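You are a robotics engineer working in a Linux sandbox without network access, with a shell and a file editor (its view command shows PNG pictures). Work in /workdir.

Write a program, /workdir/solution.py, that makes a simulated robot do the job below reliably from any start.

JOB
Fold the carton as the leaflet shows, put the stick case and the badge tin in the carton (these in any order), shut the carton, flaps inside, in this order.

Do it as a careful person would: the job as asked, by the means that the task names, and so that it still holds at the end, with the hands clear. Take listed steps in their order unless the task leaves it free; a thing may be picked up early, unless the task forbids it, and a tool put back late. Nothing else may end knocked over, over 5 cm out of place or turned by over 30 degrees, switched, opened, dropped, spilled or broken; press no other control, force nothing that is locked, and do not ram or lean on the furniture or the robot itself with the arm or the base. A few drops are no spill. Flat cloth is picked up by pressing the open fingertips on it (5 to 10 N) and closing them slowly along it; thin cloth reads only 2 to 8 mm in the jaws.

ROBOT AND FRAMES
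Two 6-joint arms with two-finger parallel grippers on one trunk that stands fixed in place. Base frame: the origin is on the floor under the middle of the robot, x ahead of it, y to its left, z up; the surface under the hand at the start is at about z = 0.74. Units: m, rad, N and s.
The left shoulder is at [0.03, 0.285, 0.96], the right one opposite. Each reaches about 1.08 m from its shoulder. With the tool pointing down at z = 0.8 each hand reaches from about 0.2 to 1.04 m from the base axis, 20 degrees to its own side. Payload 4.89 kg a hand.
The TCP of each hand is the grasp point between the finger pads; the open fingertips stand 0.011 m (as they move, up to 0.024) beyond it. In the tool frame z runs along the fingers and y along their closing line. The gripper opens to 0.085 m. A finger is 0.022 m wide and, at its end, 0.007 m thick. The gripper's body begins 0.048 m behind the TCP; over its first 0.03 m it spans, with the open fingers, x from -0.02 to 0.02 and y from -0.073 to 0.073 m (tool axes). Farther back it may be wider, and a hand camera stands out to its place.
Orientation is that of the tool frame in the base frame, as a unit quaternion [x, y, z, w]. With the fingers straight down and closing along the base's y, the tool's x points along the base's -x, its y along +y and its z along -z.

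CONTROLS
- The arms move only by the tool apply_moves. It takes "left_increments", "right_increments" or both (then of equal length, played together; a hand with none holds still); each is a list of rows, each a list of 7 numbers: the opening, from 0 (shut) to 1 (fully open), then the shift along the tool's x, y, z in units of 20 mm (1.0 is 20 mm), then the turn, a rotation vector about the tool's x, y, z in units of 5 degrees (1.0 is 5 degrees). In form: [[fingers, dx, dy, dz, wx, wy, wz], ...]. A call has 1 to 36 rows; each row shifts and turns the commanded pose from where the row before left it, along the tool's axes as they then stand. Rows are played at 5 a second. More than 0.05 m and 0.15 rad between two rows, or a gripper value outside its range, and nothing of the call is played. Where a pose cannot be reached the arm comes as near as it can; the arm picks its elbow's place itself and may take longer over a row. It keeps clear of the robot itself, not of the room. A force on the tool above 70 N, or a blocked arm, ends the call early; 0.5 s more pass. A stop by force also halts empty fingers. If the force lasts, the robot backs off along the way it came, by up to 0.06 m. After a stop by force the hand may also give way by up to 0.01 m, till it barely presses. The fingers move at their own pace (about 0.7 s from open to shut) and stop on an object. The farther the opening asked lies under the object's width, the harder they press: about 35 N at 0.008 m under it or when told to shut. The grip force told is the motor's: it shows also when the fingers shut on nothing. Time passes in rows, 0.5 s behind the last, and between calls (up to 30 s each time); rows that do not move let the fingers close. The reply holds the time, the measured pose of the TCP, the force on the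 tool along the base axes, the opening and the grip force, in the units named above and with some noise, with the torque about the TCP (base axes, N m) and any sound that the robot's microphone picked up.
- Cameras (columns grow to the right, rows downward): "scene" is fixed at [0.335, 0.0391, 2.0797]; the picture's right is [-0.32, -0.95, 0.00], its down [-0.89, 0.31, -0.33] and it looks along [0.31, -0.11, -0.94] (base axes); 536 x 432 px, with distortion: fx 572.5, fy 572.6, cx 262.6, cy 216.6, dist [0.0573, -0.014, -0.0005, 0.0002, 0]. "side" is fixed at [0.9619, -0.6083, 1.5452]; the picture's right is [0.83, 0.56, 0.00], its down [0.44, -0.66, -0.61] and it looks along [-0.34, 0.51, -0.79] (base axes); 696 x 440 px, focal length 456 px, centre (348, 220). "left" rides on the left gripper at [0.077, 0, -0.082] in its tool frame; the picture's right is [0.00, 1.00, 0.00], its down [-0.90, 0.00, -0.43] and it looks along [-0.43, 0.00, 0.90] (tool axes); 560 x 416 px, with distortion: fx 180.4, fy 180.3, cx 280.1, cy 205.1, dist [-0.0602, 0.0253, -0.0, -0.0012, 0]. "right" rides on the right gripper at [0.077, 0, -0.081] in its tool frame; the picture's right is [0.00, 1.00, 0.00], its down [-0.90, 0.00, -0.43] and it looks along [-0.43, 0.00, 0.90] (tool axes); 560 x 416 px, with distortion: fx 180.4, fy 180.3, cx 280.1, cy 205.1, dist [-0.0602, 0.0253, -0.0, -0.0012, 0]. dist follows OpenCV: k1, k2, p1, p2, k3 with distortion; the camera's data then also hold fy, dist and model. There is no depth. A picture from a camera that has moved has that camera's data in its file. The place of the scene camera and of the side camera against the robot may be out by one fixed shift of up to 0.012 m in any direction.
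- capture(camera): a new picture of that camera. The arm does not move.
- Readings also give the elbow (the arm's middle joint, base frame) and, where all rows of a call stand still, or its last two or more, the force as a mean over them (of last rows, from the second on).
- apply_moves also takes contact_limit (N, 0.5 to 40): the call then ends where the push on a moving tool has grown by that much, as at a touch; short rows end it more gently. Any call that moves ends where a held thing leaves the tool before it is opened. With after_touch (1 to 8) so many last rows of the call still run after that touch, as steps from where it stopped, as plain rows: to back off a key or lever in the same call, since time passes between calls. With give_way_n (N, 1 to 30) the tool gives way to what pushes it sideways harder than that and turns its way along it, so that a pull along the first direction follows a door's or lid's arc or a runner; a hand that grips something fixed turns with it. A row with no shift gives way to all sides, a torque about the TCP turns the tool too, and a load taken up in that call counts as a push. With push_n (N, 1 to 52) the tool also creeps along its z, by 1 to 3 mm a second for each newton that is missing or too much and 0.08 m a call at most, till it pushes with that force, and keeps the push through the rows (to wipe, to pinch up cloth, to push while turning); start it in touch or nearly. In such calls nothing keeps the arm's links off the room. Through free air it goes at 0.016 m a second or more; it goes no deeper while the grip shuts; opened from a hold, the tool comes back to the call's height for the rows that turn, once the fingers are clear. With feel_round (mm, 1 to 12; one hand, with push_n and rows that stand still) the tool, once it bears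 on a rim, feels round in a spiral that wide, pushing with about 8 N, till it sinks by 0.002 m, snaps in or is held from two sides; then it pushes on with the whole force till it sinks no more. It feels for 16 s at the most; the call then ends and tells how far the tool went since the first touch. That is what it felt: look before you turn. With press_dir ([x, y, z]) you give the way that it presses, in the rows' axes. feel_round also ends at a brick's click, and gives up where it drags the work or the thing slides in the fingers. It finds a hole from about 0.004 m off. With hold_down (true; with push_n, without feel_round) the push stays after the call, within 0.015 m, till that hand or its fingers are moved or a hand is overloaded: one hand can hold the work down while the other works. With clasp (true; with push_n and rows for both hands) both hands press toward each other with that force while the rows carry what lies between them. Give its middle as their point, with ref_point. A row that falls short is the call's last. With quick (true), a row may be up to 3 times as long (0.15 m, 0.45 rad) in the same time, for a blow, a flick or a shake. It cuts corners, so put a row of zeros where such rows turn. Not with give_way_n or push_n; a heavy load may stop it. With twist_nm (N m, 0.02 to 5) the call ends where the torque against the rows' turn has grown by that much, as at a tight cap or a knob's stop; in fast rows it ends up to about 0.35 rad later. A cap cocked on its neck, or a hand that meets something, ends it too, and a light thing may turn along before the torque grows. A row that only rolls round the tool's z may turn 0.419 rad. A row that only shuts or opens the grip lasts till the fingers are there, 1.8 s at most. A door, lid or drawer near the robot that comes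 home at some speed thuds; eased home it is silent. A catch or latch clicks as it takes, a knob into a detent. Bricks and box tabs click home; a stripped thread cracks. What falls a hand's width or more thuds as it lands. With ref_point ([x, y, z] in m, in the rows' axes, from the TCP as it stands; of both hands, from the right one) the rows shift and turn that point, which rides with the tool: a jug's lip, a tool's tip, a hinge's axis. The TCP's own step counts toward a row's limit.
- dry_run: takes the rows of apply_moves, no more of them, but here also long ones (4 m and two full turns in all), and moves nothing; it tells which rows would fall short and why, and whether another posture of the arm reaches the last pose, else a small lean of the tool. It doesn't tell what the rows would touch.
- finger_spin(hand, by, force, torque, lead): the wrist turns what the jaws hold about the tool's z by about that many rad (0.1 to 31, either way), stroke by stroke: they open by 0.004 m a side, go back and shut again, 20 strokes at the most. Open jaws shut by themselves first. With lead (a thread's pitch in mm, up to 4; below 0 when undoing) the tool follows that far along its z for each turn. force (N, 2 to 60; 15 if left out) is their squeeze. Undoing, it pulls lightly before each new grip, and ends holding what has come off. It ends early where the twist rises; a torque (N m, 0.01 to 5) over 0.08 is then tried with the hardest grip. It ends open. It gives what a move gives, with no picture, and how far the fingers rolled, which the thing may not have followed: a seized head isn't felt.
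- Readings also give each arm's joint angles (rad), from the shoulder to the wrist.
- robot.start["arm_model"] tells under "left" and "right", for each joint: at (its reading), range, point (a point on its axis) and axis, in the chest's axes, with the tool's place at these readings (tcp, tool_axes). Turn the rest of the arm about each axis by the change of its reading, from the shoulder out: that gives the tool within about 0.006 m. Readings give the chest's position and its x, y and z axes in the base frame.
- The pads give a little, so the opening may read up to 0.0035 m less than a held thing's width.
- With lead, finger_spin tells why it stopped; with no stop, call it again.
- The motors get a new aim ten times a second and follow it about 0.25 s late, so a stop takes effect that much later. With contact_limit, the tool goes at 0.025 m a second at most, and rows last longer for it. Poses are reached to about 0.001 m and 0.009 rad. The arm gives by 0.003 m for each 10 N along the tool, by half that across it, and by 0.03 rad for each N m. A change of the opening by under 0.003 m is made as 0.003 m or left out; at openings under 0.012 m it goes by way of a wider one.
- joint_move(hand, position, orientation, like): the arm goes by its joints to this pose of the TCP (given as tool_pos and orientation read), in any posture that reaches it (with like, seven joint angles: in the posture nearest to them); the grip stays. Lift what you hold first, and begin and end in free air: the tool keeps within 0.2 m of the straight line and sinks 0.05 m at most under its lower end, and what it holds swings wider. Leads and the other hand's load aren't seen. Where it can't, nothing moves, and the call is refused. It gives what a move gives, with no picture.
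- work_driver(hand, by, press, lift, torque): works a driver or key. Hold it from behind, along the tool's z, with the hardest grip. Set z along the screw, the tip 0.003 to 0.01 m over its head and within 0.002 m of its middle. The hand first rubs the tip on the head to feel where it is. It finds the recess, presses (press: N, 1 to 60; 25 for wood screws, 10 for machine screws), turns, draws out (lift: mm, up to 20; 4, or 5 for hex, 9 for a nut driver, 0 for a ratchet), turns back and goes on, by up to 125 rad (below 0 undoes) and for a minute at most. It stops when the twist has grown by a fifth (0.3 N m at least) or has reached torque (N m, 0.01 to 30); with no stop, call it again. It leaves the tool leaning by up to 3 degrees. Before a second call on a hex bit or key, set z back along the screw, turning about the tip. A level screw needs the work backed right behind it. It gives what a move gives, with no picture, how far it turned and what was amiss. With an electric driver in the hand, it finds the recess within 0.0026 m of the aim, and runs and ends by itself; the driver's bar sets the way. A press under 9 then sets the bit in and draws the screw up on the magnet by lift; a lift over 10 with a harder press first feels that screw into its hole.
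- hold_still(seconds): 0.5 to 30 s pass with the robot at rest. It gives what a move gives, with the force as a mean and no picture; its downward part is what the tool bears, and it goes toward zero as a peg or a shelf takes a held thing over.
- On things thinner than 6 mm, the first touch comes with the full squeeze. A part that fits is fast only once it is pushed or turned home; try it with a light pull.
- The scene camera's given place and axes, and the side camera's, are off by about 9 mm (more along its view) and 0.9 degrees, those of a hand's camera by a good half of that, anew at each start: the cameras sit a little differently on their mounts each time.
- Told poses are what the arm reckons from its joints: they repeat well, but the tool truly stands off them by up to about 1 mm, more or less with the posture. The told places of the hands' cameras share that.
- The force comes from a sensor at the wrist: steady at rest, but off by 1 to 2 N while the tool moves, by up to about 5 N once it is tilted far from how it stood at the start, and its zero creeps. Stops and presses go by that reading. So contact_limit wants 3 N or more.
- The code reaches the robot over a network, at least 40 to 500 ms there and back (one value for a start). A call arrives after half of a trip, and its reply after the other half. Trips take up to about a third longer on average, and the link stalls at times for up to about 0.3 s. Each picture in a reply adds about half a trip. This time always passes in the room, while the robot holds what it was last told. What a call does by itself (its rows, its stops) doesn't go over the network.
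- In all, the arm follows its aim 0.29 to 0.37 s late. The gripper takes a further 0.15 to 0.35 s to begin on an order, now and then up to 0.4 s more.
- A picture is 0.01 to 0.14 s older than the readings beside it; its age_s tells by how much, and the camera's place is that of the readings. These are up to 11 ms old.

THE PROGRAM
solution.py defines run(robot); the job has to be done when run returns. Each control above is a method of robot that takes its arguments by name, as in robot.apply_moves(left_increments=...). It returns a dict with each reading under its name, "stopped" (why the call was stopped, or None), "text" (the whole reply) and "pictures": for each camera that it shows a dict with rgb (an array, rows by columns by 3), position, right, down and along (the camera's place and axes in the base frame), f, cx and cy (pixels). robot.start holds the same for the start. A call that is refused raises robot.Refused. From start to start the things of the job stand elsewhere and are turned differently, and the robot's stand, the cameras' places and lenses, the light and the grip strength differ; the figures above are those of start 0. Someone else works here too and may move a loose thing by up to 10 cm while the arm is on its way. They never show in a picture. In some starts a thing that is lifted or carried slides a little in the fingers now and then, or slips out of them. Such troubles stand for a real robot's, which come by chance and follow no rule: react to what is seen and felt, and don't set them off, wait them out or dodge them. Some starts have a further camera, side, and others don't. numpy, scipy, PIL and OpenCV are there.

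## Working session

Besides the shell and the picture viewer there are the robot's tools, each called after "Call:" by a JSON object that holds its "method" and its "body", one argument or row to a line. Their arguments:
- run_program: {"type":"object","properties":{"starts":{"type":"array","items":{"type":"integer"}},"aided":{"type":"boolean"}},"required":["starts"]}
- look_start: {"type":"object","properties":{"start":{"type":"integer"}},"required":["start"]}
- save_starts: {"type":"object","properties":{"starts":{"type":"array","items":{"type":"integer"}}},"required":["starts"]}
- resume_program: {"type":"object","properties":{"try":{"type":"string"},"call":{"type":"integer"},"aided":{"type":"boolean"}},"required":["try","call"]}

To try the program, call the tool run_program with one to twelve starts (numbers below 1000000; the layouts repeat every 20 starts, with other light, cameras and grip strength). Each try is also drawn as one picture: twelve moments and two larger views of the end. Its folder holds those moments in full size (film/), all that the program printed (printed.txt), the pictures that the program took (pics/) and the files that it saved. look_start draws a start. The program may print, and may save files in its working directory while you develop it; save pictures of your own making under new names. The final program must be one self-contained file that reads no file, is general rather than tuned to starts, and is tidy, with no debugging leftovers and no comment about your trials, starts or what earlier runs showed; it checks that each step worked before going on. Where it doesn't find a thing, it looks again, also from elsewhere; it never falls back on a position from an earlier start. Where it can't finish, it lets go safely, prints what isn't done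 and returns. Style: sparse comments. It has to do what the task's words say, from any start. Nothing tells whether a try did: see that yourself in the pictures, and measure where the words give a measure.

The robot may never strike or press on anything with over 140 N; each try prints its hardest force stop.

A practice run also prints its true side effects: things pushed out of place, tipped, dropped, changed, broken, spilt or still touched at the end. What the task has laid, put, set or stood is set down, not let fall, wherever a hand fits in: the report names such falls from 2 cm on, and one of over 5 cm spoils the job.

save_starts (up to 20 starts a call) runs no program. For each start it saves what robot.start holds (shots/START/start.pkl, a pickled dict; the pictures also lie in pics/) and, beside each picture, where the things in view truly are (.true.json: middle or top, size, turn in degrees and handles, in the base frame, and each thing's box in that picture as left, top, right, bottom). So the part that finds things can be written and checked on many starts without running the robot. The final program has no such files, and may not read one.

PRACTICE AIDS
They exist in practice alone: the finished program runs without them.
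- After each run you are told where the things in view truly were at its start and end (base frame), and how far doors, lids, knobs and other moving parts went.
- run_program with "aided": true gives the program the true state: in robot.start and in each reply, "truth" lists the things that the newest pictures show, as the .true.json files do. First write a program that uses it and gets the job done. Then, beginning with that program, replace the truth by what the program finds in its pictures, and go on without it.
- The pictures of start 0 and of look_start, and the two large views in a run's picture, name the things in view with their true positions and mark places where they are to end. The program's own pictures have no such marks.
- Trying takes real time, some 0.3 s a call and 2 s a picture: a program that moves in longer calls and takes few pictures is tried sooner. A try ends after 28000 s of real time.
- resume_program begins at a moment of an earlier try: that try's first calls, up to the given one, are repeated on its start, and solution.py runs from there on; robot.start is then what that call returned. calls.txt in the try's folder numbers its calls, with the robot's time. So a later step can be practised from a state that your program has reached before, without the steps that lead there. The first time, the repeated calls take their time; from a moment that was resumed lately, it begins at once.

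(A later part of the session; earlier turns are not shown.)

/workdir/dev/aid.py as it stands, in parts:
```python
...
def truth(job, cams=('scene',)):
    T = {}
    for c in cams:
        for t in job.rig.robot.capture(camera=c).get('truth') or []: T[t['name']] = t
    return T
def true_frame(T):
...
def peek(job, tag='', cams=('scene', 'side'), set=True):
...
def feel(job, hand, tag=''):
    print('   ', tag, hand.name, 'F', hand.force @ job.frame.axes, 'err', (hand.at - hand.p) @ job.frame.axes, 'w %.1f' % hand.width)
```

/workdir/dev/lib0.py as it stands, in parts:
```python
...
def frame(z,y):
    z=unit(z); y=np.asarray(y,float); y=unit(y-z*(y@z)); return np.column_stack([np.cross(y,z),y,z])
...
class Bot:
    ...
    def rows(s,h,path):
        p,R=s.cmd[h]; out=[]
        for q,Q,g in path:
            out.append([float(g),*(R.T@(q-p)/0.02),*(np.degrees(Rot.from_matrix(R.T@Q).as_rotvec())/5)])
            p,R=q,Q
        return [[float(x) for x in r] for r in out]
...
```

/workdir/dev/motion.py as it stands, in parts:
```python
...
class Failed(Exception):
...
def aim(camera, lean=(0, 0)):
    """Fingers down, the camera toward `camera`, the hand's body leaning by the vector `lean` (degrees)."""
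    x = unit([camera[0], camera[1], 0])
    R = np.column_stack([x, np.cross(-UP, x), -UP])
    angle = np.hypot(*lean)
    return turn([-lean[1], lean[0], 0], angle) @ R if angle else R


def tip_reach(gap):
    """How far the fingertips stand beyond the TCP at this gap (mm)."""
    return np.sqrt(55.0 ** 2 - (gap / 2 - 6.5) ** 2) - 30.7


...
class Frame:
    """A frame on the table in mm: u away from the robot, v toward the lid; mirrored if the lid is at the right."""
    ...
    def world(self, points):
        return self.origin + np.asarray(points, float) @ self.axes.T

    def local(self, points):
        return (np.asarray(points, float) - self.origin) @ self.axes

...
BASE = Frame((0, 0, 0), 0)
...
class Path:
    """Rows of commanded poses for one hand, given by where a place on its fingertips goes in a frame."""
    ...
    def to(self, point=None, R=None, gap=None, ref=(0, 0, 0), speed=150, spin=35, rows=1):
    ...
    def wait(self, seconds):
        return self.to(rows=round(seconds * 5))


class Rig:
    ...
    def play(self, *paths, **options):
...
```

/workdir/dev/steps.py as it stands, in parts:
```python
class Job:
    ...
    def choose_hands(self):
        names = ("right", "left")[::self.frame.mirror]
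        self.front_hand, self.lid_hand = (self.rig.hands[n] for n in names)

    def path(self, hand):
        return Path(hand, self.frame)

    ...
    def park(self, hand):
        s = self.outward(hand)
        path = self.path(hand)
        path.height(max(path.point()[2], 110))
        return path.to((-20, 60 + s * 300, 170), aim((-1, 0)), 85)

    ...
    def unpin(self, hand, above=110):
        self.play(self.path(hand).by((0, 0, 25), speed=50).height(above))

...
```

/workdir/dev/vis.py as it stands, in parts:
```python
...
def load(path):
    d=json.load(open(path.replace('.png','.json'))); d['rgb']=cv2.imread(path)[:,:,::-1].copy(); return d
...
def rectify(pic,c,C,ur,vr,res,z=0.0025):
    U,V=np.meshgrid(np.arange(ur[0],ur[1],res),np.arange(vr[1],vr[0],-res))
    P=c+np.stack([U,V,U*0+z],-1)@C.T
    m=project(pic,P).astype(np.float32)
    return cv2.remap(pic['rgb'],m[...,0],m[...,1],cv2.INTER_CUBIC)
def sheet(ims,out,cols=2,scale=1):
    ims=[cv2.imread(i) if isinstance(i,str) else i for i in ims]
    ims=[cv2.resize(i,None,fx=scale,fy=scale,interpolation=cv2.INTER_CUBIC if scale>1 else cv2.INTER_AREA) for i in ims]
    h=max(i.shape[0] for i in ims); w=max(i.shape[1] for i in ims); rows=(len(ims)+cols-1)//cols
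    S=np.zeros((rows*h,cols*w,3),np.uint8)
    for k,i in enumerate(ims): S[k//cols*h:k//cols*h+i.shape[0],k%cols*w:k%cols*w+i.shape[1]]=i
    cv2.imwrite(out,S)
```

Call:
{"method": "run_program", "body": {
  "starts": [3],
  "aided": true
}}

```text
start 3: the program ran to its end; ended at 112 s after 39 calls; force stops 1, the hardest at 74 N; side effects: none; picture: runs/013_start3/film.png
truly, at the start (base frame, m): carton middle [0.708, 0.063, 0.741], turned 8.0 degrees; stick case middle [0.636, -0.277, 0.748], turned -82.0 degrees; carton inside top [0.708, 0.064, 0.743], turned 8.0 degrees; badge tin middle [0.768, 0.457, 0.748], turned -68.0 degrees; carton lid flap middle [0.668, 0.347, 0.741], turned to 0.0 degrees (shut 90.0, open 0.0); carton lid middle [0.681, 0.257, 0.741], turned to 0.0 degrees (shut 90.0, open 0.0); carton left lid wing middle [0.586, 0.247, 0.741], turned to 0.0 degrees (shut 90.0, open 0.0); carton right lid wing middle [0.775, 0.273, 0.741], turned to 0.0 degrees (shut 90.0, open 0.0); carton inner wall middle [0.729, -0.091, 0.741], turned to 0.0 degrees (shut 90.0, open 0.0); carton left front ear middle [0.618, -0.053, 0.741], turned to -0.0 degrees (shut 90.0, open 0.0); carton wall top middle [0.726, -0.064, 0.741], turned to -0.0 degrees (shut 90.0, open 0.0); carton front wall middle [0.722, -0.037, 0.741], turned to -0.0 degrees (shut 90.0, open 0.0); carton back wall middle [0.694, 0.162, 0.741], turned to -0.0 degrees (shut 90.0, open 0.0); carton left back ear middle [0.59, 0.147, 0.741], turned to 0.0 degrees (shut 90.0, open 0.0); carton right back ear middle [0.799, 0.176, 0.741], turned to 0.0 degrees (shut 90.0, open 0.0); carton right front ear middle [0.827, -0.024, 0.741], turned to -0.0 degrees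 (shut 90.0, open 0.0)
truly, at the end (base frame, m): carton middle [0.732, 0.054, 0.742], turned 14.0 degrees; stick case middle [0.636, -0.277, 0.748], turned -82.0 degrees; carton inside top [0.732, 0.056, 0.743], turned 14.0 degrees; badge tin middle [0.768, 0.457, 0.748], turned -68.0 degrees; carton left side middle [0.643, 0.031, 0.763], turned to 64.5 degrees (shut 90.0, open 0.0); carton front wall middle [0.757, -0.043, 0.742], turned to 0.3 degrees (shut 90.0, open 0.0); carton left front ear middle [0.669, -0.068, 0.763], turned to 1.3 degrees (shut 90.0, open 0.0); carton wall top middle [0.764, -0.07, 0.742], turned to -0.0 degrees (shut 90.0, open 0.0); carton back wall middle [0.707, 0.152, 0.742], turned to -0.0 degrees (shut 90.0, open 0.0); carton right front ear middle [0.86, -0.019, 0.742], turned to 0.5 degrees (shut 90.0, open 0.0); carton right side middle [0.835, 0.08, 0.742], turned to -0.0 degrees (shut 90.0, open 0.0); carton inner wall middle [0.771, -0.096, 0.742], turned to -0.0 degrees (shut 90.0, open 0.0); carton left back ear middle [0.619, 0.128, 0.763], turned to 0.1 degrees (shut 90.0, open 0.0); carton right back ear middle [0.81, 0.177, 0.742], turned to 0.9 degrees (shut 90.0, open 0.0); carton lid middle [0.684, 0.244, 0.742], turned to 0.0 degrees (shut 90.0, open 0.0); carton left lid wing middle [0.591, 0.224, 0.742], turned to 0.0 degrees (shut 90.0, open 0.0)
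truly, parts that move: carton lid flap turns from 90 (shut) to 0 (open) degrees: 0 at the start, 0 to 0 on the way, 0 at the end; carton lid turns from 90 (shut) to 0 (open) degrees: 0 at the start, -0.3 to 0.1 on the way, 0 at the end; carton left lid wing turns from 90 (shut) to 0 (open) degrees: 0 at the start, 0 to 0 on the way, 0 at the end; carton right lid wing turns from 90 (shut) to 0 (open) degrees: 0 at the start, 0 to 0.1 on the way, 0.1 at the end; carton inner wall turns from 90 (shut) to 0 (open) degrees: 0 at the start, 0 to 0 on the way, -0 at the end; carton left front ear turns from 90 (shut) to 0 (open) degrees: -0 at the start, -0 to 1.3 on the way, 1.3 at the end; carton wall top turns from 90 (shut) to 0 (open) degrees: -0 at the start, -0 to -0 on the way, -0 at the end; carton front wall turns from 90 (shut) to 0 (open) degrees: -0 at the start, -0 to 0.4 on the way, 0.3 at the end
[start] t=0  | at [708.2  62.7] 8.0 tilt 0
    press left F [-2.6  1.7 11.2] err [-0.  -0.6  5.3] w 85.4
    drag left F [ 2.2  4.2 10. ] err [2.5 1.1 4.6] w 86.2
[dragged] t=11  | at [681.3  -5. ] 5.1 tilt 0
    pin left F [-5.8  0.2 29.1] err [ 0.4 -0.5 11.7] w 85.4
    edge right F [-9.5 -0.5  2.9] err [-2.8  0.3  0.2] w 56.6
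    fold right F [-23.8  -2.9  16.3] err [-6.3  0.5  5.1] w 57.7
[held] t=40 sl=112 | at [686.8  -3.2] 6.4 tilt 0
STOP stopped in row 4 (right hand): the held thing left the tool; the commanded pose is now the measured one
[near] t=44 sl=65 | at [686.7  -3.1] 6.4 tilt 0
STOP stopped in row 9 (left hand): the force on the tool passed its limit at 74 N (the readings are from after the stop) (hand on the other arm); the commanded pose is now the measured one
    edge right F [ 1.3 -3.4  3.5] err [0. 0. 0.] w 55.8
SHORT right [-4.5 -1.  -1.6] [ 0.4 -0.1  0.1]
    fold right F [ 0.4 -0.1  0.1] err [0. 0. 0.] w 56.2
[held] t=83 sl=65 | at [687.    5.9] 5.0 tilt 0
[far] t=86 sl=65 | at [687.    5.9] 5.0 tilt 0
    ear right F [ 0.2 -0.  -0.1] err [ 0.2 -0.2 -0.1] w 0.0
[ear] t=99 sl=64 | at [732.  54.] 14.3 tilt 0
    ear right F [ 0.3 -0.4 -0.2] err [-0.3  0.2 -0.5] w 0.0
[ear] t=112 sl=64 | at [732.  54.] 14.3 tilt 0
```

```bash
cd /workdir
cat > dev/x2.py <<'E'
def run(robot):
    j=Job(robot); j.frame=BASE; l,r=j.rig.hands['left'],j.rig.hands['right']
    j.play(j.path(l).to((620,300,900),aim((-1,0)),85), j.path(r).to((620,-250,1000),aim((0,-1)),85))
    j.play(j.path(r).to((620,-60,1000),aim((0,-1),(0,-62)),85))
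    j.play(j.path(l).to((620,110,850),aim((-1,0)),85))
    for cam,gap in (((-1,0),0),((0,1),0),((0,1),45),((0,1),85)):
        j.play(j.path(l).to(None,aim(cam),gap).wait(1)); robot.capture(camera='right'); print(json.dumps([l.at.tolist(),l.axes.tolist(),l.width]))
import json
E
./mk x2.py
```

```text
(no output)
```

Call:
{"method": "run_program", "body": {
  "starts": [14]
}}

```text
start 14: the program ran to its end; ended at 19 s after 11 calls; force stops 0; side effects: none; picture: runs/014_start14/film.png
truly, at the start (base frame, m): carton middle [0.645, 0.021, 0.741], turned 18.0 degrees; stick case middle [0.773, -0.354, 0.748], turned 49.0 degrees; carton inside top [0.644, 0.023, 0.743], turned 18.0 degrees; badge tin middle [0.878, 0.277, 0.748], turned -55.0 degrees; carton right lid wing middle [0.675, 0.24, 0.741], turned to 0.0 degrees (shut 90.0, open 0.0); carton lid flap middle [0.558, 0.295, 0.741], turned to 0.0 degrees (shut 90.0, open 0.0); carton inner wall middle [0.692, -0.127, 0.741], turned to 0.0 degrees (shut 90.0, open 0.0); carton lid middle [0.585, 0.208, 0.741], turned to 0.0 degrees (shut 90.0, open 0.0); carton wall top middle [0.683, -0.101, 0.741], turned to -0.0 degrees (shut 90.0, open 0.0); carton left front ear middle [0.575, -0.108, 0.741], turned to -0.0 degrees (shut 90.0, open 0.0); carton right back ear middle [0.715, 0.149, 0.741], turned to 0.0 degrees (shut 90.0, open 0.0); carton front wall middle [0.675, -0.075, 0.741], turned to -0.0 degrees (shut 90.0, open 0.0); carton back wall middle [0.614, 0.117, 0.741], turned to -0.0 degrees (shut 90.0, open 0.0); carton left lid wing middle [0.494, 0.182, 0.741], turned to 0.0 degrees (shut 90.0, open 0.0); carton right front ear middle [0.776, -0.045, 0.741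], turned to -0.0 degrees (shut 90.0, open 0.0); carton left back ear middle [0.514, 0.085, 0.741], turned to 0.0 degrees (shut 90.0, open 0.0)
truly, at the end (base frame, m): carton middle [0.645, 0.021, 0.741], turned 18.0 degrees; stick case middle [0.773, -0.354, 0.748], turned 49.0 degrees; carton inside top [0.644, 0.023, 0.743], turned 18.0 degrees; badge tin middle [0.878, 0.277, 0.748], turned -55.0 degrees; carton back wall middle [0.614, 0.117, 0.741], turned to -0.0 degrees (shut 90.0, open 0.0); carton right back ear middle [0.715, 0.149, 0.741], turned to 0.0 degrees (shut 90.0, open 0.0); carton lid middle [0.585, 0.208, 0.741], turned to 0.0 degrees (shut 90.0, open 0.0); carton left back ear middle [0.514, 0.085, 0.741], turned to 0.0 degrees (shut 90.0, open 0.0); carton right side middle [0.745, 0.053, 0.741], turned to -0.0 degrees (shut 90.0, open 0.0); carton right lid wing middle [0.675, 0.24, 0.741], turned to 0.0 degrees (shut 90.0, open 0.0); carton left side middle [0.544, -0.011, 0.741], turned to -0.0 degrees (shut 90.0, open 0.0); carton left lid wing middle [0.494, 0.182, 0.741], turned to 0.0 degrees (shut 90.0, open 0.0); carton front wall middle [0.675, -0.075, 0.741], turned to -0.0 degrees (shut 90.0, open 0.0); carton lid flap middle [0.558, 0.295, 0.741], turned to 0.0 degrees (shut 90.0, open 0.0); carton right front ear middle [0.776, -0.045, 0.741], turned to -0.0 degrees (shut 90.0, open 0.0); carton wall top middle [0.683, -0.101, 0.741], turned to -0.0 degrees (shut 90.0, open 0.0)
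truly, parts that move: carton right lid wing turns from 90 (shut) to 0 (open) degrees: 0 at the start, 0 to 0 on the way, 0 at the end; carton lid flap turns from 90 (shut) to 0 (open) degrees: 0 at the start, 0 to 0 on the way, 0 at the end; carton inner wall turns from 90 (shut) to 0 (open) degrees: 0 at the start, 0 to 0 on the way, 0 at the end; carton lid turns from 90 (shut) to 0 (open) degrees: 0 at the start, 0 to 0 on the way, 0 at the end; carton wall top turns from 90 (shut) to 0 (open) degrees: -0 at the start, -0 to -0 on the way, -0 at the end; carton left front ear turns from 90 (shut) to 0 (open) degrees: -0 at the start, -0 to -0 on the way, -0 at the end; carton right back ear turns from 90 (shut) to 0 (open) degrees: 0 at the start, 0 to 0 on the way, 0 at the end; carton front wall turns from 90 (shut) to 0 (open) degrees: -0 at the start, -0 to -0 on the way, -0 at the end
[[619.7, 110.10000000000001, 874.4], [[-0.9999980000019999, 0.0, 0.001999998000002], [0.0, 1.0, 0.0], [-0.001999998000002, 0.0, -0.9999980000019999]], 0.0]
[[619.8000000000001, 109.89999999999999, 874.7], [[-0.0014164164464128988, 0.9999980022335029, -0.0014104231469217415], [0.9999900111675146, 0.0014104231469217303, -0.004241258273250506], [-0.00423926050675345, -0.0014164164464129103, -0.9999900111675145]], 0.0]
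[[619.8000000000001, 109.7, 871.7], [[-0.0014164164464128988, 0.9999980022335029, -0.0014104231469217415], [0.9999900111675146, 0.0014104231469217303, -0.004241258273250506], [-0.00423926050675345, -0.0014164164464129103, -0.9999900111675145]], 45.6]
[[620.0, 109.7, 861.7], [[-0.0014164164464128988, 0.9999980022335029, -0.0014104231469217415], [0.9999900111675146, 0.0014104231469217303, -0.004241258273250506], [-0.00423926050675345, -0.0014164164464129103, -0.9999900111675145]], 85.3]
```

```bash
cd /workdir; python3 - <<'E'
import sys; sys.path.insert(0,'dev')
from vis import *
f=sorted(glob.glob('runs/014_start14/pics/*_right.png'))[1:]
L=[json.loads(l) for l in open('runs/014_start14/printed.txt') if l.startswith('[[')]
ims=[]
for k,(fn,(p,R,w)) in enumerate(zip(f,L)):
    R=np.array(R); a=R[:,0] if k==0 else R[:,1]
    C=np.column_stack([a,-R[:,2],np.cross(a,-R[:,2])]); res=0.0005; ur=(-0.11,0.11); vr=(-0.04,0.32)
    im=rectify(load(fn),np.array(p)/1000,C,ur,vr,res,0)[:,:,::-1]
    im=(255*(im/255.)**0.5).astype(np.uint8).copy()
    for u in np.arange(-0.1,0.11,0.02):
        x=int(round((u-ur[0])/res)); im[::3,x]=(0,255,255); cv2.putText(im,'%d'%round(u*1000),(x,12),0,0.35,(255,255,255))
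    for v in np.arange(-0.02,0.32,0.02):
        y=int(round((vr[1]-v)/res)); im[y,::3]=(0,255,255); cv2.putText(im,'%d'%round(v*1000),(0,y),0,0.35,(255,255,255))
    ims.append(im)
sheet(ims,'pics/a.png',4)
E
```

```text
(no output)
```

View /workdir/pics/a.png

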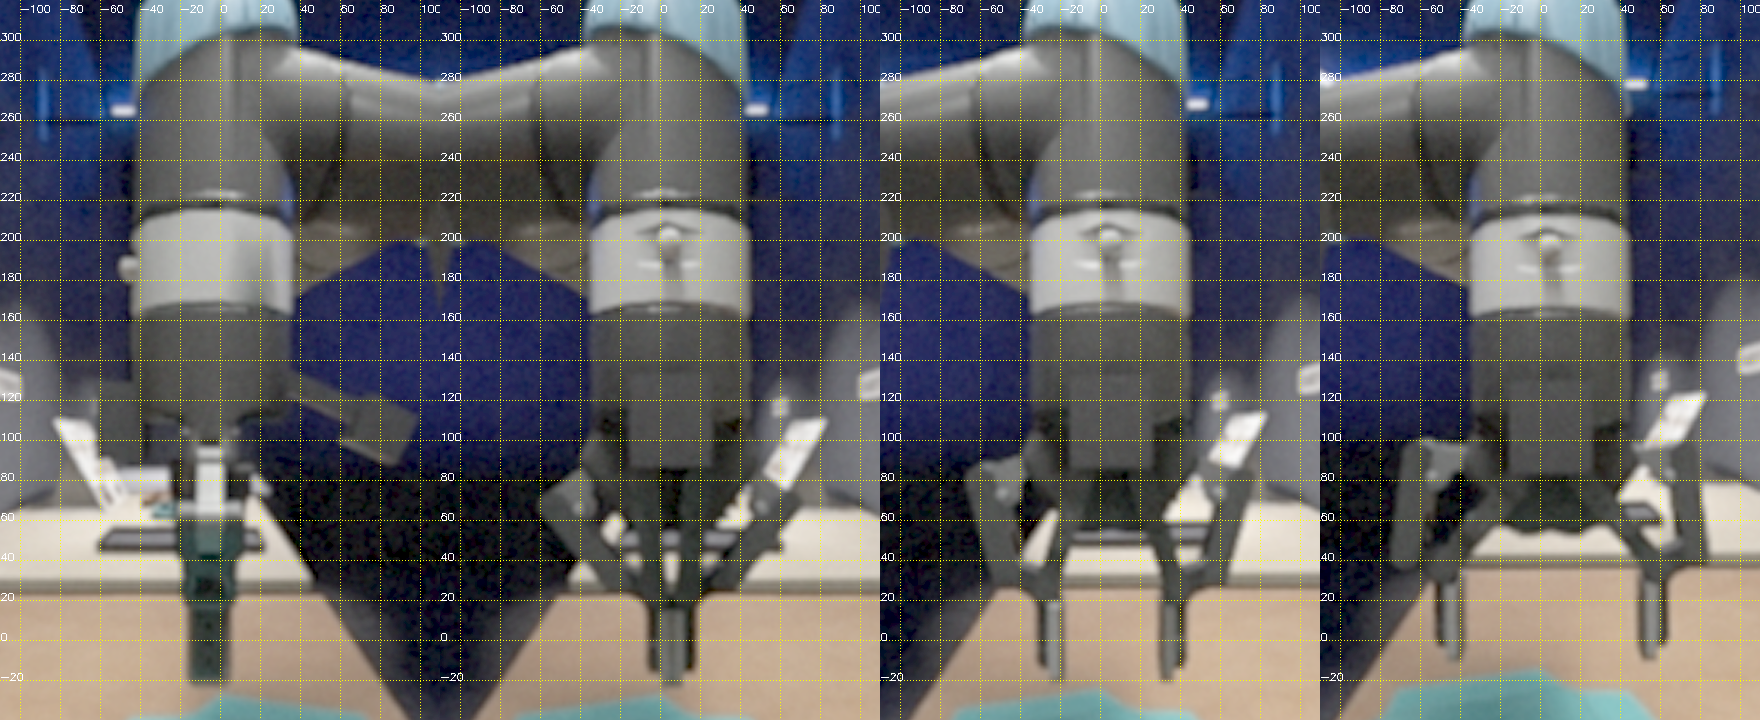

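```bash
cd /workdir
cat >> dev/aid.py <<'E'
def capsules(gap):
    t = tip_reach(gap); h = gap / 2; f = gap / 85
    knee = (57 + 11 * f, -62 - 26 * f); C = []
    for s in (-1, 1):
        for x in (-6, 6):
            C += [((x, s * (h + 5), t - 5), (x, s * (h + 5), t - 40), 6), ((x, s * (h + 24), t - 52), (x, s * knee[0], knee[1]), 8), ((x, s * knee[0], knee[1]), (x, s * 30, -85), 8), ((x, s * (h + 6), t - 46), (x, s * (h + 24), t - 52), 8)]
        for x in (-13, 13): C += [((x, s * (h + 6), t - 46), (x, s * 13, -72), 7)]
    C += [((0, -15, -72), (0, 15, -72), 26), ((0, 0, -110), (0, 0, -270), 41), ((-44, 0, -95), (-44, 0, -110), 23), ((85, 0, -98), (85, 0, -98), 22), ((35, 0, -122), (75, 0, -103), 10)]
    return C
def cloud(gap):
    P = []
    for a, b, r in capsules(gap):
        a, b = np.array(a, float), np.array(b, float); n = int(np.linalg.norm(b - a) / max(r * 0.7, 5)) + 2
        P += [(*(a + (b - a) * k), r) for k in np.linspace(0, 1, n)]
    return np.array(P)
import functools
cloud = functools.lru_cache(None)(cloud)
def body(p, R, gap):
    c = cloud(round(gap / 5) * 5); return c[:, :3] @ R.T + p, c[:, 3]
def clearance(a, b):
    (A, ra), (B, rb) = body(*a), body(*b)
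    return (np.linalg.norm(A[:, None] - B[None], axis=2) - ra[:, None] - rb[None]).min()
_play = Rig.play
def checked(self, *paths, **o):
    n = max(len(p.rows) for p in paths); rows = {h: [(h.p, h.R, h.gap)] for h in self.hands.values()}
    for p in paths:
        if p.rows: rows[p.hand] = p.rows
    a, b = rows.values()
    d = [clearance(a[min(k, len(a) - 1)], b[min(k, len(b) - 1)]) for k in range(0, n)]
    if min(d) < 10:
        print('    CLEAR %.0f at row %d/%d' % (min(d), np.argmin(d), n))
        if min(d) < -4: raise Failed('hands would collide')
    return _play(self, *paths, **o)
Rig.play = checked
E
cat > dev/x3.py <<'E'
def run(robot):
    j=Job(robot); peek(j,'start',('scene','left')); j.choose_hands(); F,L=j.front_hand,j.lid_hand
    j.play(j.park(F),j.park(L)); peek(j,'start',('side',))
    R=aim((-1,0))
    for k,(force,speed) in enumerate(((3,40),(10,15),(10,120),(30,40))):
        j.play(j.path(L).to((0,50,60),R,85).to((0,50,10)).to((0,50,3-force/2.2),speed=25))
        f=j.frame; s=(-1)**k
        goal=Frame(f.world((0,50*s,0)),f.yaw+10*s,f.mirror)
        j.play(Path(L,goal).to((0,50,3-force/2.2),R,speed=speed,spin=speed/4)); feel(j,L,'drag')
        j.frame=goal; j.unpin(L); T=truth(j,(L.name,)); j.frame=true_frame(T); print(force,speed,'moved',f.local(j.frame.origin),round(j.frame.yaw-f.yaw,1))
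E
./mk x3.py
```

```text
(no output)
```

Call:
{"method": "run_program", "body": {
  "starts": [3,13,16],
  "aided": true
}}

```text
start 3: the program ran to its end; ended at 32 s after 21 calls; force stops 0; side effects: none; picture: runs/015_start3/film.png
truly, at the start (base frame, m): carton middle [0.708, 0.063, 0.741], turned 8.0 degrees; stick case middle [0.636, -0.277, 0.748], turned -82.0 degrees; carton inside top [0.708, 0.064, 0.743], turned 8.0 degrees; badge tin middle [0.768, 0.457, 0.748], turned -68.0 degrees; carton lid flap middle [0.668, 0.347, 0.741], turned to 0.0 degrees (shut 90.0, open 0.0); carton lid middle [0.681, 0.257, 0.741], turned to 0.0 degrees (shut 90.0, open 0.0); carton left lid wing middle [0.586, 0.247, 0.741], turned to 0.0 degrees (shut 90.0, open 0.0); carton right lid wing middle [0.775, 0.273, 0.741], turned to 0.0 degrees (shut 90.0, open 0.0); carton inner wall middle [0.729, -0.091, 0.741], turned to 0.0 degrees (shut 90.0, open 0.0); carton left front ear middle [0.618, -0.053, 0.741], turned to -0.0 degrees (shut 90.0, open 0.0); carton wall top middle [0.726, -0.064, 0.741], turned to -0.0 degrees (shut 90.0, open 0.0); carton front wall middle [0.722, -0.037, 0.741], turned to -0.0 degrees (shut 90.0, open 0.0); carton back wall middle [0.694, 0.162, 0.741], turned to -0.0 degrees (shut 90.0, open 0.0); carton left back ear middle [0.59, 0.147, 0.741], turned to 0.0 degrees (shut 90.0, open 0.0); carton right back ear middle [0.799, 0.176, 0.741], turned to 0.0 degrees (shut 90.0, open 0.0); carton right front ear middle [0.827, -0.024, 0.741], turned to -0.0 degrees (shut 90.0, open 0.0)
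truly, at the end (base frame, m): carton middle [0.725, 0.044, 0.742], turned 3.0 degrees; stick case middle [0.636, -0.277, 0.748], turned -82.0 degrees; carton inside top [0.725, 0.045, 0.743], turned 3.0 degrees; badge tin middle [0.768, 0.457, 0.748], turned -68.0 degrees; carton back wall middle [0.72, 0.144, 0.742], turned to -0.0 degrees (shut 90.0, open 0.0); carton right side middle [0.831, 0.049, 0.742], turned to 0.4 degrees (shut 90.0, open 0.0); carton left side middle [0.62, 0.039, 0.742], turned to 1.3 degrees (shut 90.0, open 0.0); carton right back ear middle [0.826, 0.149, 0.742], turned to 0.6 degrees (shut 90.0, open 0.0); carton left back ear middle [0.615, 0.139, 0.743], turned to 1.3 degrees (shut 90.0, open 0.0); carton front wall middle [0.73, -0.057, 0.742], turned to 0.0 degrees (shut 90.0, open 0.0); carton inner wall middle [0.733, -0.111, 0.742], turned to 0.0 degrees (shut 90.0, open 0.0); carton wall top middle [0.731, -0.084, 0.742], turned to 0.0 degrees (shut 90.0, open 0.0); carton lid middle [0.716, 0.24, 0.741], turned to 0.0 degrees (shut 90.0, open 0.0); carton right front ear middle [0.836, -0.053, 0.742], turned to -0.0 degrees (shut 90.0, open 0.0); carton left front ear middle [0.625, -0.064, 0.742], turned to 0.0 degrees (shut 90.0, open 0.0); carton right lid wing middle [0.811, 0.248, 0.742], turned to 0.2 degrees (shut 90.0, open 0.0)
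truly, parts that move: carton lid flap turns from 90 (shut) to 0 (open) degrees: 0 at the start, 0 to 0 on the way, -0 at the end; carton lid turns from 90 (shut) to 0 (open) degrees: 0 at the start, -0.1 to 0 on the way, 0 at the end; carton left lid wing turns from 90 (shut) to 0 (open) degrees: 0 at the start, 0 to 0.1 on the way, 0.1 at the end; carton right lid wing turns from 90 (shut) to 0 (open) degrees: 0 at the start, 0 to 0.2 on the way, 0.2 at the end; carton inner wall turns from 90 (shut) to 0 (open) degrees: 0 at the start, 0 to 0 on the way, 0 at the end; carton left front ear turns from 90 (shut) to 0 (open) degrees: -0 at the start, -0 to -0 on the way, 0 at the end; carton wall top turns from 90 (shut) to 0 (open) degrees: -0 at the start, -0 to -0 on the way, 0 at the end; carton front wall turns from 90 (shut) to 0 (open) degrees: -0 at the start, -0 to 0.1 on the way, 0 at the end
[start] t=0  | at [708.2  62.7] 8.0 tilt 0
[start] t=2  | at [708.1  62.6] 8.0 tilt 0
    drag left F [-0.4 -1.8  2.6] err [-0.  -0.6  0.7] w 85.4
3 40 moved [ 0.1 16.3  0. ] 2.6
    drag left F [-2.2  3.6  9.7] err [0.6 0.6 3.5] w 86.2
10 15 moved [  5.  -33.3   0. ] -5.8
    drag left F [ 0.1 -3.8  7.2] err [ 0.6 -2.   3.4] w 86.2
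10 120 moved [ 0.3 28.   0. ] 2.9
    drag left F [-4.4  9.5 24.9] err [ 1.4  2.2 11.5] w 87.0
STOP stopped in row 4 (left hand): the held thing left the tool; the commanded pose is now the measured one
30 40 moved [  6.  -32.2   0. ] -4.8

start 13: the program ran to its end; ended at 36 s after 21 calls; force stops 0; side effects: none; picture: runs/015_start13/film.png
truly, at the start (base frame, m): carton middle [0.793, 0.029, 0.741], turned 13.0 degrees; stick case middle [0.861, -0.277, 0.748], turned 166.0 degrees; carton inside top [0.793, 0.031, 0.743], turned 13.0 degrees; badge tin middle [0.635, 0.366, 0.748], turned -166.0 degrees; carton lid flap middle [0.728, 0.309, 0.741], turned to 0.0 degrees (shut 90.0, open 0.0); carton left lid wing middle [0.655, 0.202, 0.741], turned to 0.0 degrees (shut 90.0, open 0.0); carton lid middle [0.749, 0.221, 0.741], turned to 0.0 degrees (shut 90.0, open 0.0); carton left front ear middle [0.714, -0.094, 0.741], turned to -0.0 degrees (shut 90.0, open 0.0); carton left back ear middle [0.668, 0.103, 0.741], turned to 0.0 degrees (shut 90.0, open 0.0); carton right lid wing middle [0.841, 0.245, 0.741], turned to 0.0 degrees (shut 90.0, open 0.0); carton back wall middle [0.77, 0.128, 0.741], turned to -0.0 degrees (shut 90.0, open 0.0); carton left side middle [0.691, 0.005, 0.741], turned to -0.0 degrees (shut 90.0, open 0.0); carton right back ear middle [0.873, 0.151, 0.741], turned to 0.0 degrees (shut 90.0, open 0.0); carton inner wall middle [0.829, -0.122, 0.741], turned to 0.0 degrees (shut 90.0, open 0.0); carton wall top middle [0.823, -0.095, 0.741], turned to -0.0 degrees (shut 90.0, open 0.0); carton front wall middle [0.816, -0.069, 0.741], turned to -0.0 degrees (shut 90.0, open 0.0)
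truly, at the end (base frame, m): carton middle [0.81, 0.018, 0.741], turned 8.0 degrees; stick case middle [0.861, -0.277, 0.748], turned 166.0 degrees; carton inside top [0.81, 0.019, 0.743], turned 8.0 degrees; badge tin middle [0.635, 0.366, 0.748], turned -166.0 degrees; carton back wall middle [0.795, 0.117, 0.742], turned to 0.0 degrees (shut 90.0, open 0.0); carton right side middle [0.914, 0.033, 0.742], turned to 0.3 degrees (shut 90.0, open 0.0); carton left side middle [0.705, 0.002, 0.742], turned to 1.2 degrees (shut 90.0, open 0.0); carton right back ear middle [0.899, 0.132, 0.742], turned to 0.2 degrees (shut 90.0, open 0.0); carton left back ear middle [0.691, 0.101, 0.743], turned to 1.3 degrees (shut 90.0, open 0.0); carton front wall middle [0.825, -0.082, 0.741], turned to -0.0 degrees (shut 90.0, open 0.0); carton inner wall middle [0.833, -0.136, 0.742], turned to -0.0 degrees (shut 90.0, open 0.0); carton wall top middle [0.829, -0.109, 0.741], turned to 0.0 degrees (shut 90.0, open 0.0); carton lid middle [0.781, 0.212, 0.742], turned to -0.0 degrees (shut 90.0, open 0.0); carton right front ear middle [0.929, -0.068, 0.742], turned to -0.0 degrees (shut 90.0, open 0.0); carton left front ear middle [0.72, -0.099, 0.742], turned to 0.0 degrees (shut 90.0, open 0.0); carton right lid wing middle [0.875, 0.229, 0.742], turned to 0.3 degrees (shut 90.0, open 0.0)
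truly, parts that move: carton lid flap turns from 90 (shut) to 0 (open) degrees: 0 at the start, 0 to 0 on the way, -0 at the end; carton left lid wing turns from 90 (shut) to 0 (open) degrees: 0 at the start, 0 to 0.1 on the way, 0.1 at the end; carton lid turns from 90 (shut) to 0 (open) degrees: 0 at the start, -0.1 to 0 on the way, -0 at the end; carton left front ear turns from 90 (shut) to 0 (open) degrees: -0 at the start, -0 to -0 on the way, 0 at the end; carton left back ear turns from 90 (shut) to 0 (open) degrees: 0 at the start, 0 to 1.4 on the way, 1.3 at the end; carton right lid wing turns from 90 (shut) to 0 (open) degrees: 0 at the start, 0 to 0.3 on the way, 0.3 at the end; carton back wall turns from 90 (shut) to 0 (open) degrees: -0 at the start, -0 to 0.1 on the way, 0 at the end; carton left side turns from 90 (shut) to 0 (open) degrees: -0 at the start, -0 to 1.2 on the way, 1.2 at the end
[start] t=0  | at [793.4  29.4] 13.2 tilt 0
[start] t=4  | at [793.4  29.4] 13.2 tilt 0
    drag left F [-0.5 -2.2  4.4] err [ 0.1 -0.6  1.5] w 85.7
3 40 moved [ 0.3 22.3  0. ] 3.3
    drag left F [-2.4  3.2 10.2] err [0.3 0.8 4.5] w 86.1
10 15 moved [  5.3 -33.    0. ] -5.1
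    drag left F [-0.2 -2.7  6.8] err [ 0.8 -2.   4.4] w 86.1
10 120 moved [-0.5 28.6  0. ] 2.5
    drag left F [-4.   9.6 24.8] err [ 1.8  3.  12.5] w 86.7
STOP stopped in row 4 (left hand): the held thing left the tool; the commanded pose is now the measured one
30 40 moved [  5.  -33.2   0. ] -5.3

start 16: the program ran to its end; ended at 39 s after 21 calls; force stops 0; side effects: none; picture: runs/015_start16/film.png
truly, at the start (base frame, m): carton middle [0.662, 0.181, 0.741], turned 166.0 degrees; stick case middle [0.777, -0.152, 0.748], turned 92.0 degrees; carton inside top [0.662, 0.18, 0.743], turned 166.0 degrees; badge tin middle [0.692, 0.415, 0.748], turned -18.0 degrees; carton right front ear middle [0.585, 0.307, 0.741], turned to -0.0 degrees (shut 90.0, open 0.0); carton lid flap middle [0.591, -0.097, 0.741], turned to 0.0 degrees (shut 90.0, open 0.0); carton inner wall middle [0.701, 0.332, 0.741], turned to 0.0 degrees (shut 90.0, open 0.0); carton wall top middle [0.694, 0.306, 0.741], turned to -0.0 degrees (shut 90.0, open 0.0); carton lid middle [0.614, -0.009, 0.741], turned to -0.0 degrees (shut 90.0, open 0.0); carton right lid wing middle [0.52, 0.012, 0.741], turned to 0.0 degrees (shut 90.0, open 0.0); carton front wall middle [0.687, 0.279, 0.741], turned to -0.0 degrees (shut 90.0, open 0.0); carton right side middle [0.56, 0.208, 0.741], turned to 0.0 degrees (shut 90.0, open 0.0); carton left lid wing middle [0.705, -0.035, 0.741], turned to 0.0 degrees (shut 90.0, open 0.0); carton back wall middle [0.637, 0.084, 0.741], turned to -0.0 degrees (shut 90.0, open 0.0); carton right back ear middle [0.535, 0.111, 0.741], turned to 0.0 degrees (shut 90.0, open 0.0); carton left front ear middle [0.79, 0.255, 0.741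], turned to -0.0 degrees (shut 90.0, open 0.0)
truly, at the end (base frame, m): carton middle [0.663, 0.206, 0.741], turned 160.0 degrees; stick case middle [0.777, -0.152, 0.748], turned 92.0 degrees; carton inside top [0.663, 0.204, 0.743], turned 160.0 degrees; badge tin middle [0.692, 0.415, 0.748], turned -18.0 degrees; carton back wall middle [0.629, 0.111, 0.741], turned to -0.0 degrees (shut 90.0, open 0.0); carton right side middle [0.564, 0.242, 0.742], turned to 0.4 degrees (shut 90.0, open 0.0); carton left side middle [0.763, 0.17, 0.742], turned to 0.9 degrees (shut 90.0, open 0.0); carton right back ear middle [0.53, 0.148, 0.742], turned to 0.5 degrees (shut 90.0, open 0.0); carton left back ear middle [0.728, 0.076, 0.742], turned to 1.3 degrees (shut 90.0, open 0.0); carton front wall middle [0.698, 0.301, 0.742], turned to 0.0 degrees (shut 90.0, open 0.0); carton inner wall middle [0.717, 0.352, 0.742], turned to 0.0 degrees (shut 90.0, open 0.0); carton lid middle [0.596, 0.022, 0.741], turned to 0.0 degrees (shut 90.0, open 0.0); carton wall top middle [0.707, 0.326, 0.742], turned to 0.0 degrees (shut 90.0, open 0.0); carton right front ear middle [0.599, 0.339, 0.742], turned to -0.0 degrees (shut 90.0, open 0.0); carton left front ear middle [0.798, 0.266, 0.742], turned to -0.0 degrees (shut 90.0, open 0.0); carton right lid wing middle [0.505, 0.052, 0.742], turned to 0.3 degrees (shut 90.0, open 0.0)
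truly, parts that move: carton right front ear turns from 90 (shut) to 0 (open) degrees: -0 at the start, -0 to -0 on the way, -0 at the end; carton lid flap turns from 90 (shut) to 0 (open) degrees: 0 at the start, 0 to 0 on the way, -0 at the end; carton inner wall turns from 90 (shut) to 0 (open) degrees: 0 at the start, 0 to 0 on the way, 0 at the end; carton wall top turns from 90 (shut) to 0 (open) degrees: -0 at the start, -0 to -0 on the way, 0 at the end; carton lid turns from 90 (shut) to 0 (open) degrees: -0 at the start, -0.1 to -0 on the way, 0 at the end; carton right lid wing turns from 90 (shut) to 0 (open) degrees: 0 at the start, 0 to 0.3 on the way, 0.3 at the end; carton front wall turns from 90 (shut) to 0 (open) degrees: -0 at the start, -0 to -0 on the way, 0 at the end; carton right side turns from 90 (shut) to 0 (open) degrees: 0 at the start, 0 to 0.4 on the way, 0.4 at the end
[start] t=0  | at [662.  181.4] -14.3 tilt 0
[start] t=3  | at [662.  181.4] -14.3 tilt 0
    drag right F [-1.5 -1.   3.2] err [-0.5 -0.6  0.9] w 85.8
3 40 moved [ 1.3 15.6  0. ] 2.6
    drag right F [ 0.9  4.3 10.4] err [ 0.9 -0.1  3.9] w 85.8
10 15 moved [ -1.5 -30.8   0. ] -5.7
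    drag right F [-0.5 -2.9  5.4] err [-0.3 -2.   3.5] w 86.1
10 120 moved [ 1.  26.2  0. ] 2.7
    drag right F [ 1.5 10.  23.3] err [ 2.6  1.2 11.8] w 86.7
STOP stopped in row 4 (right hand): the held thing left the tool; the commanded pose is now the measured one
30 40 moved [ -2.9 -35.3   0. ] -5.3
```

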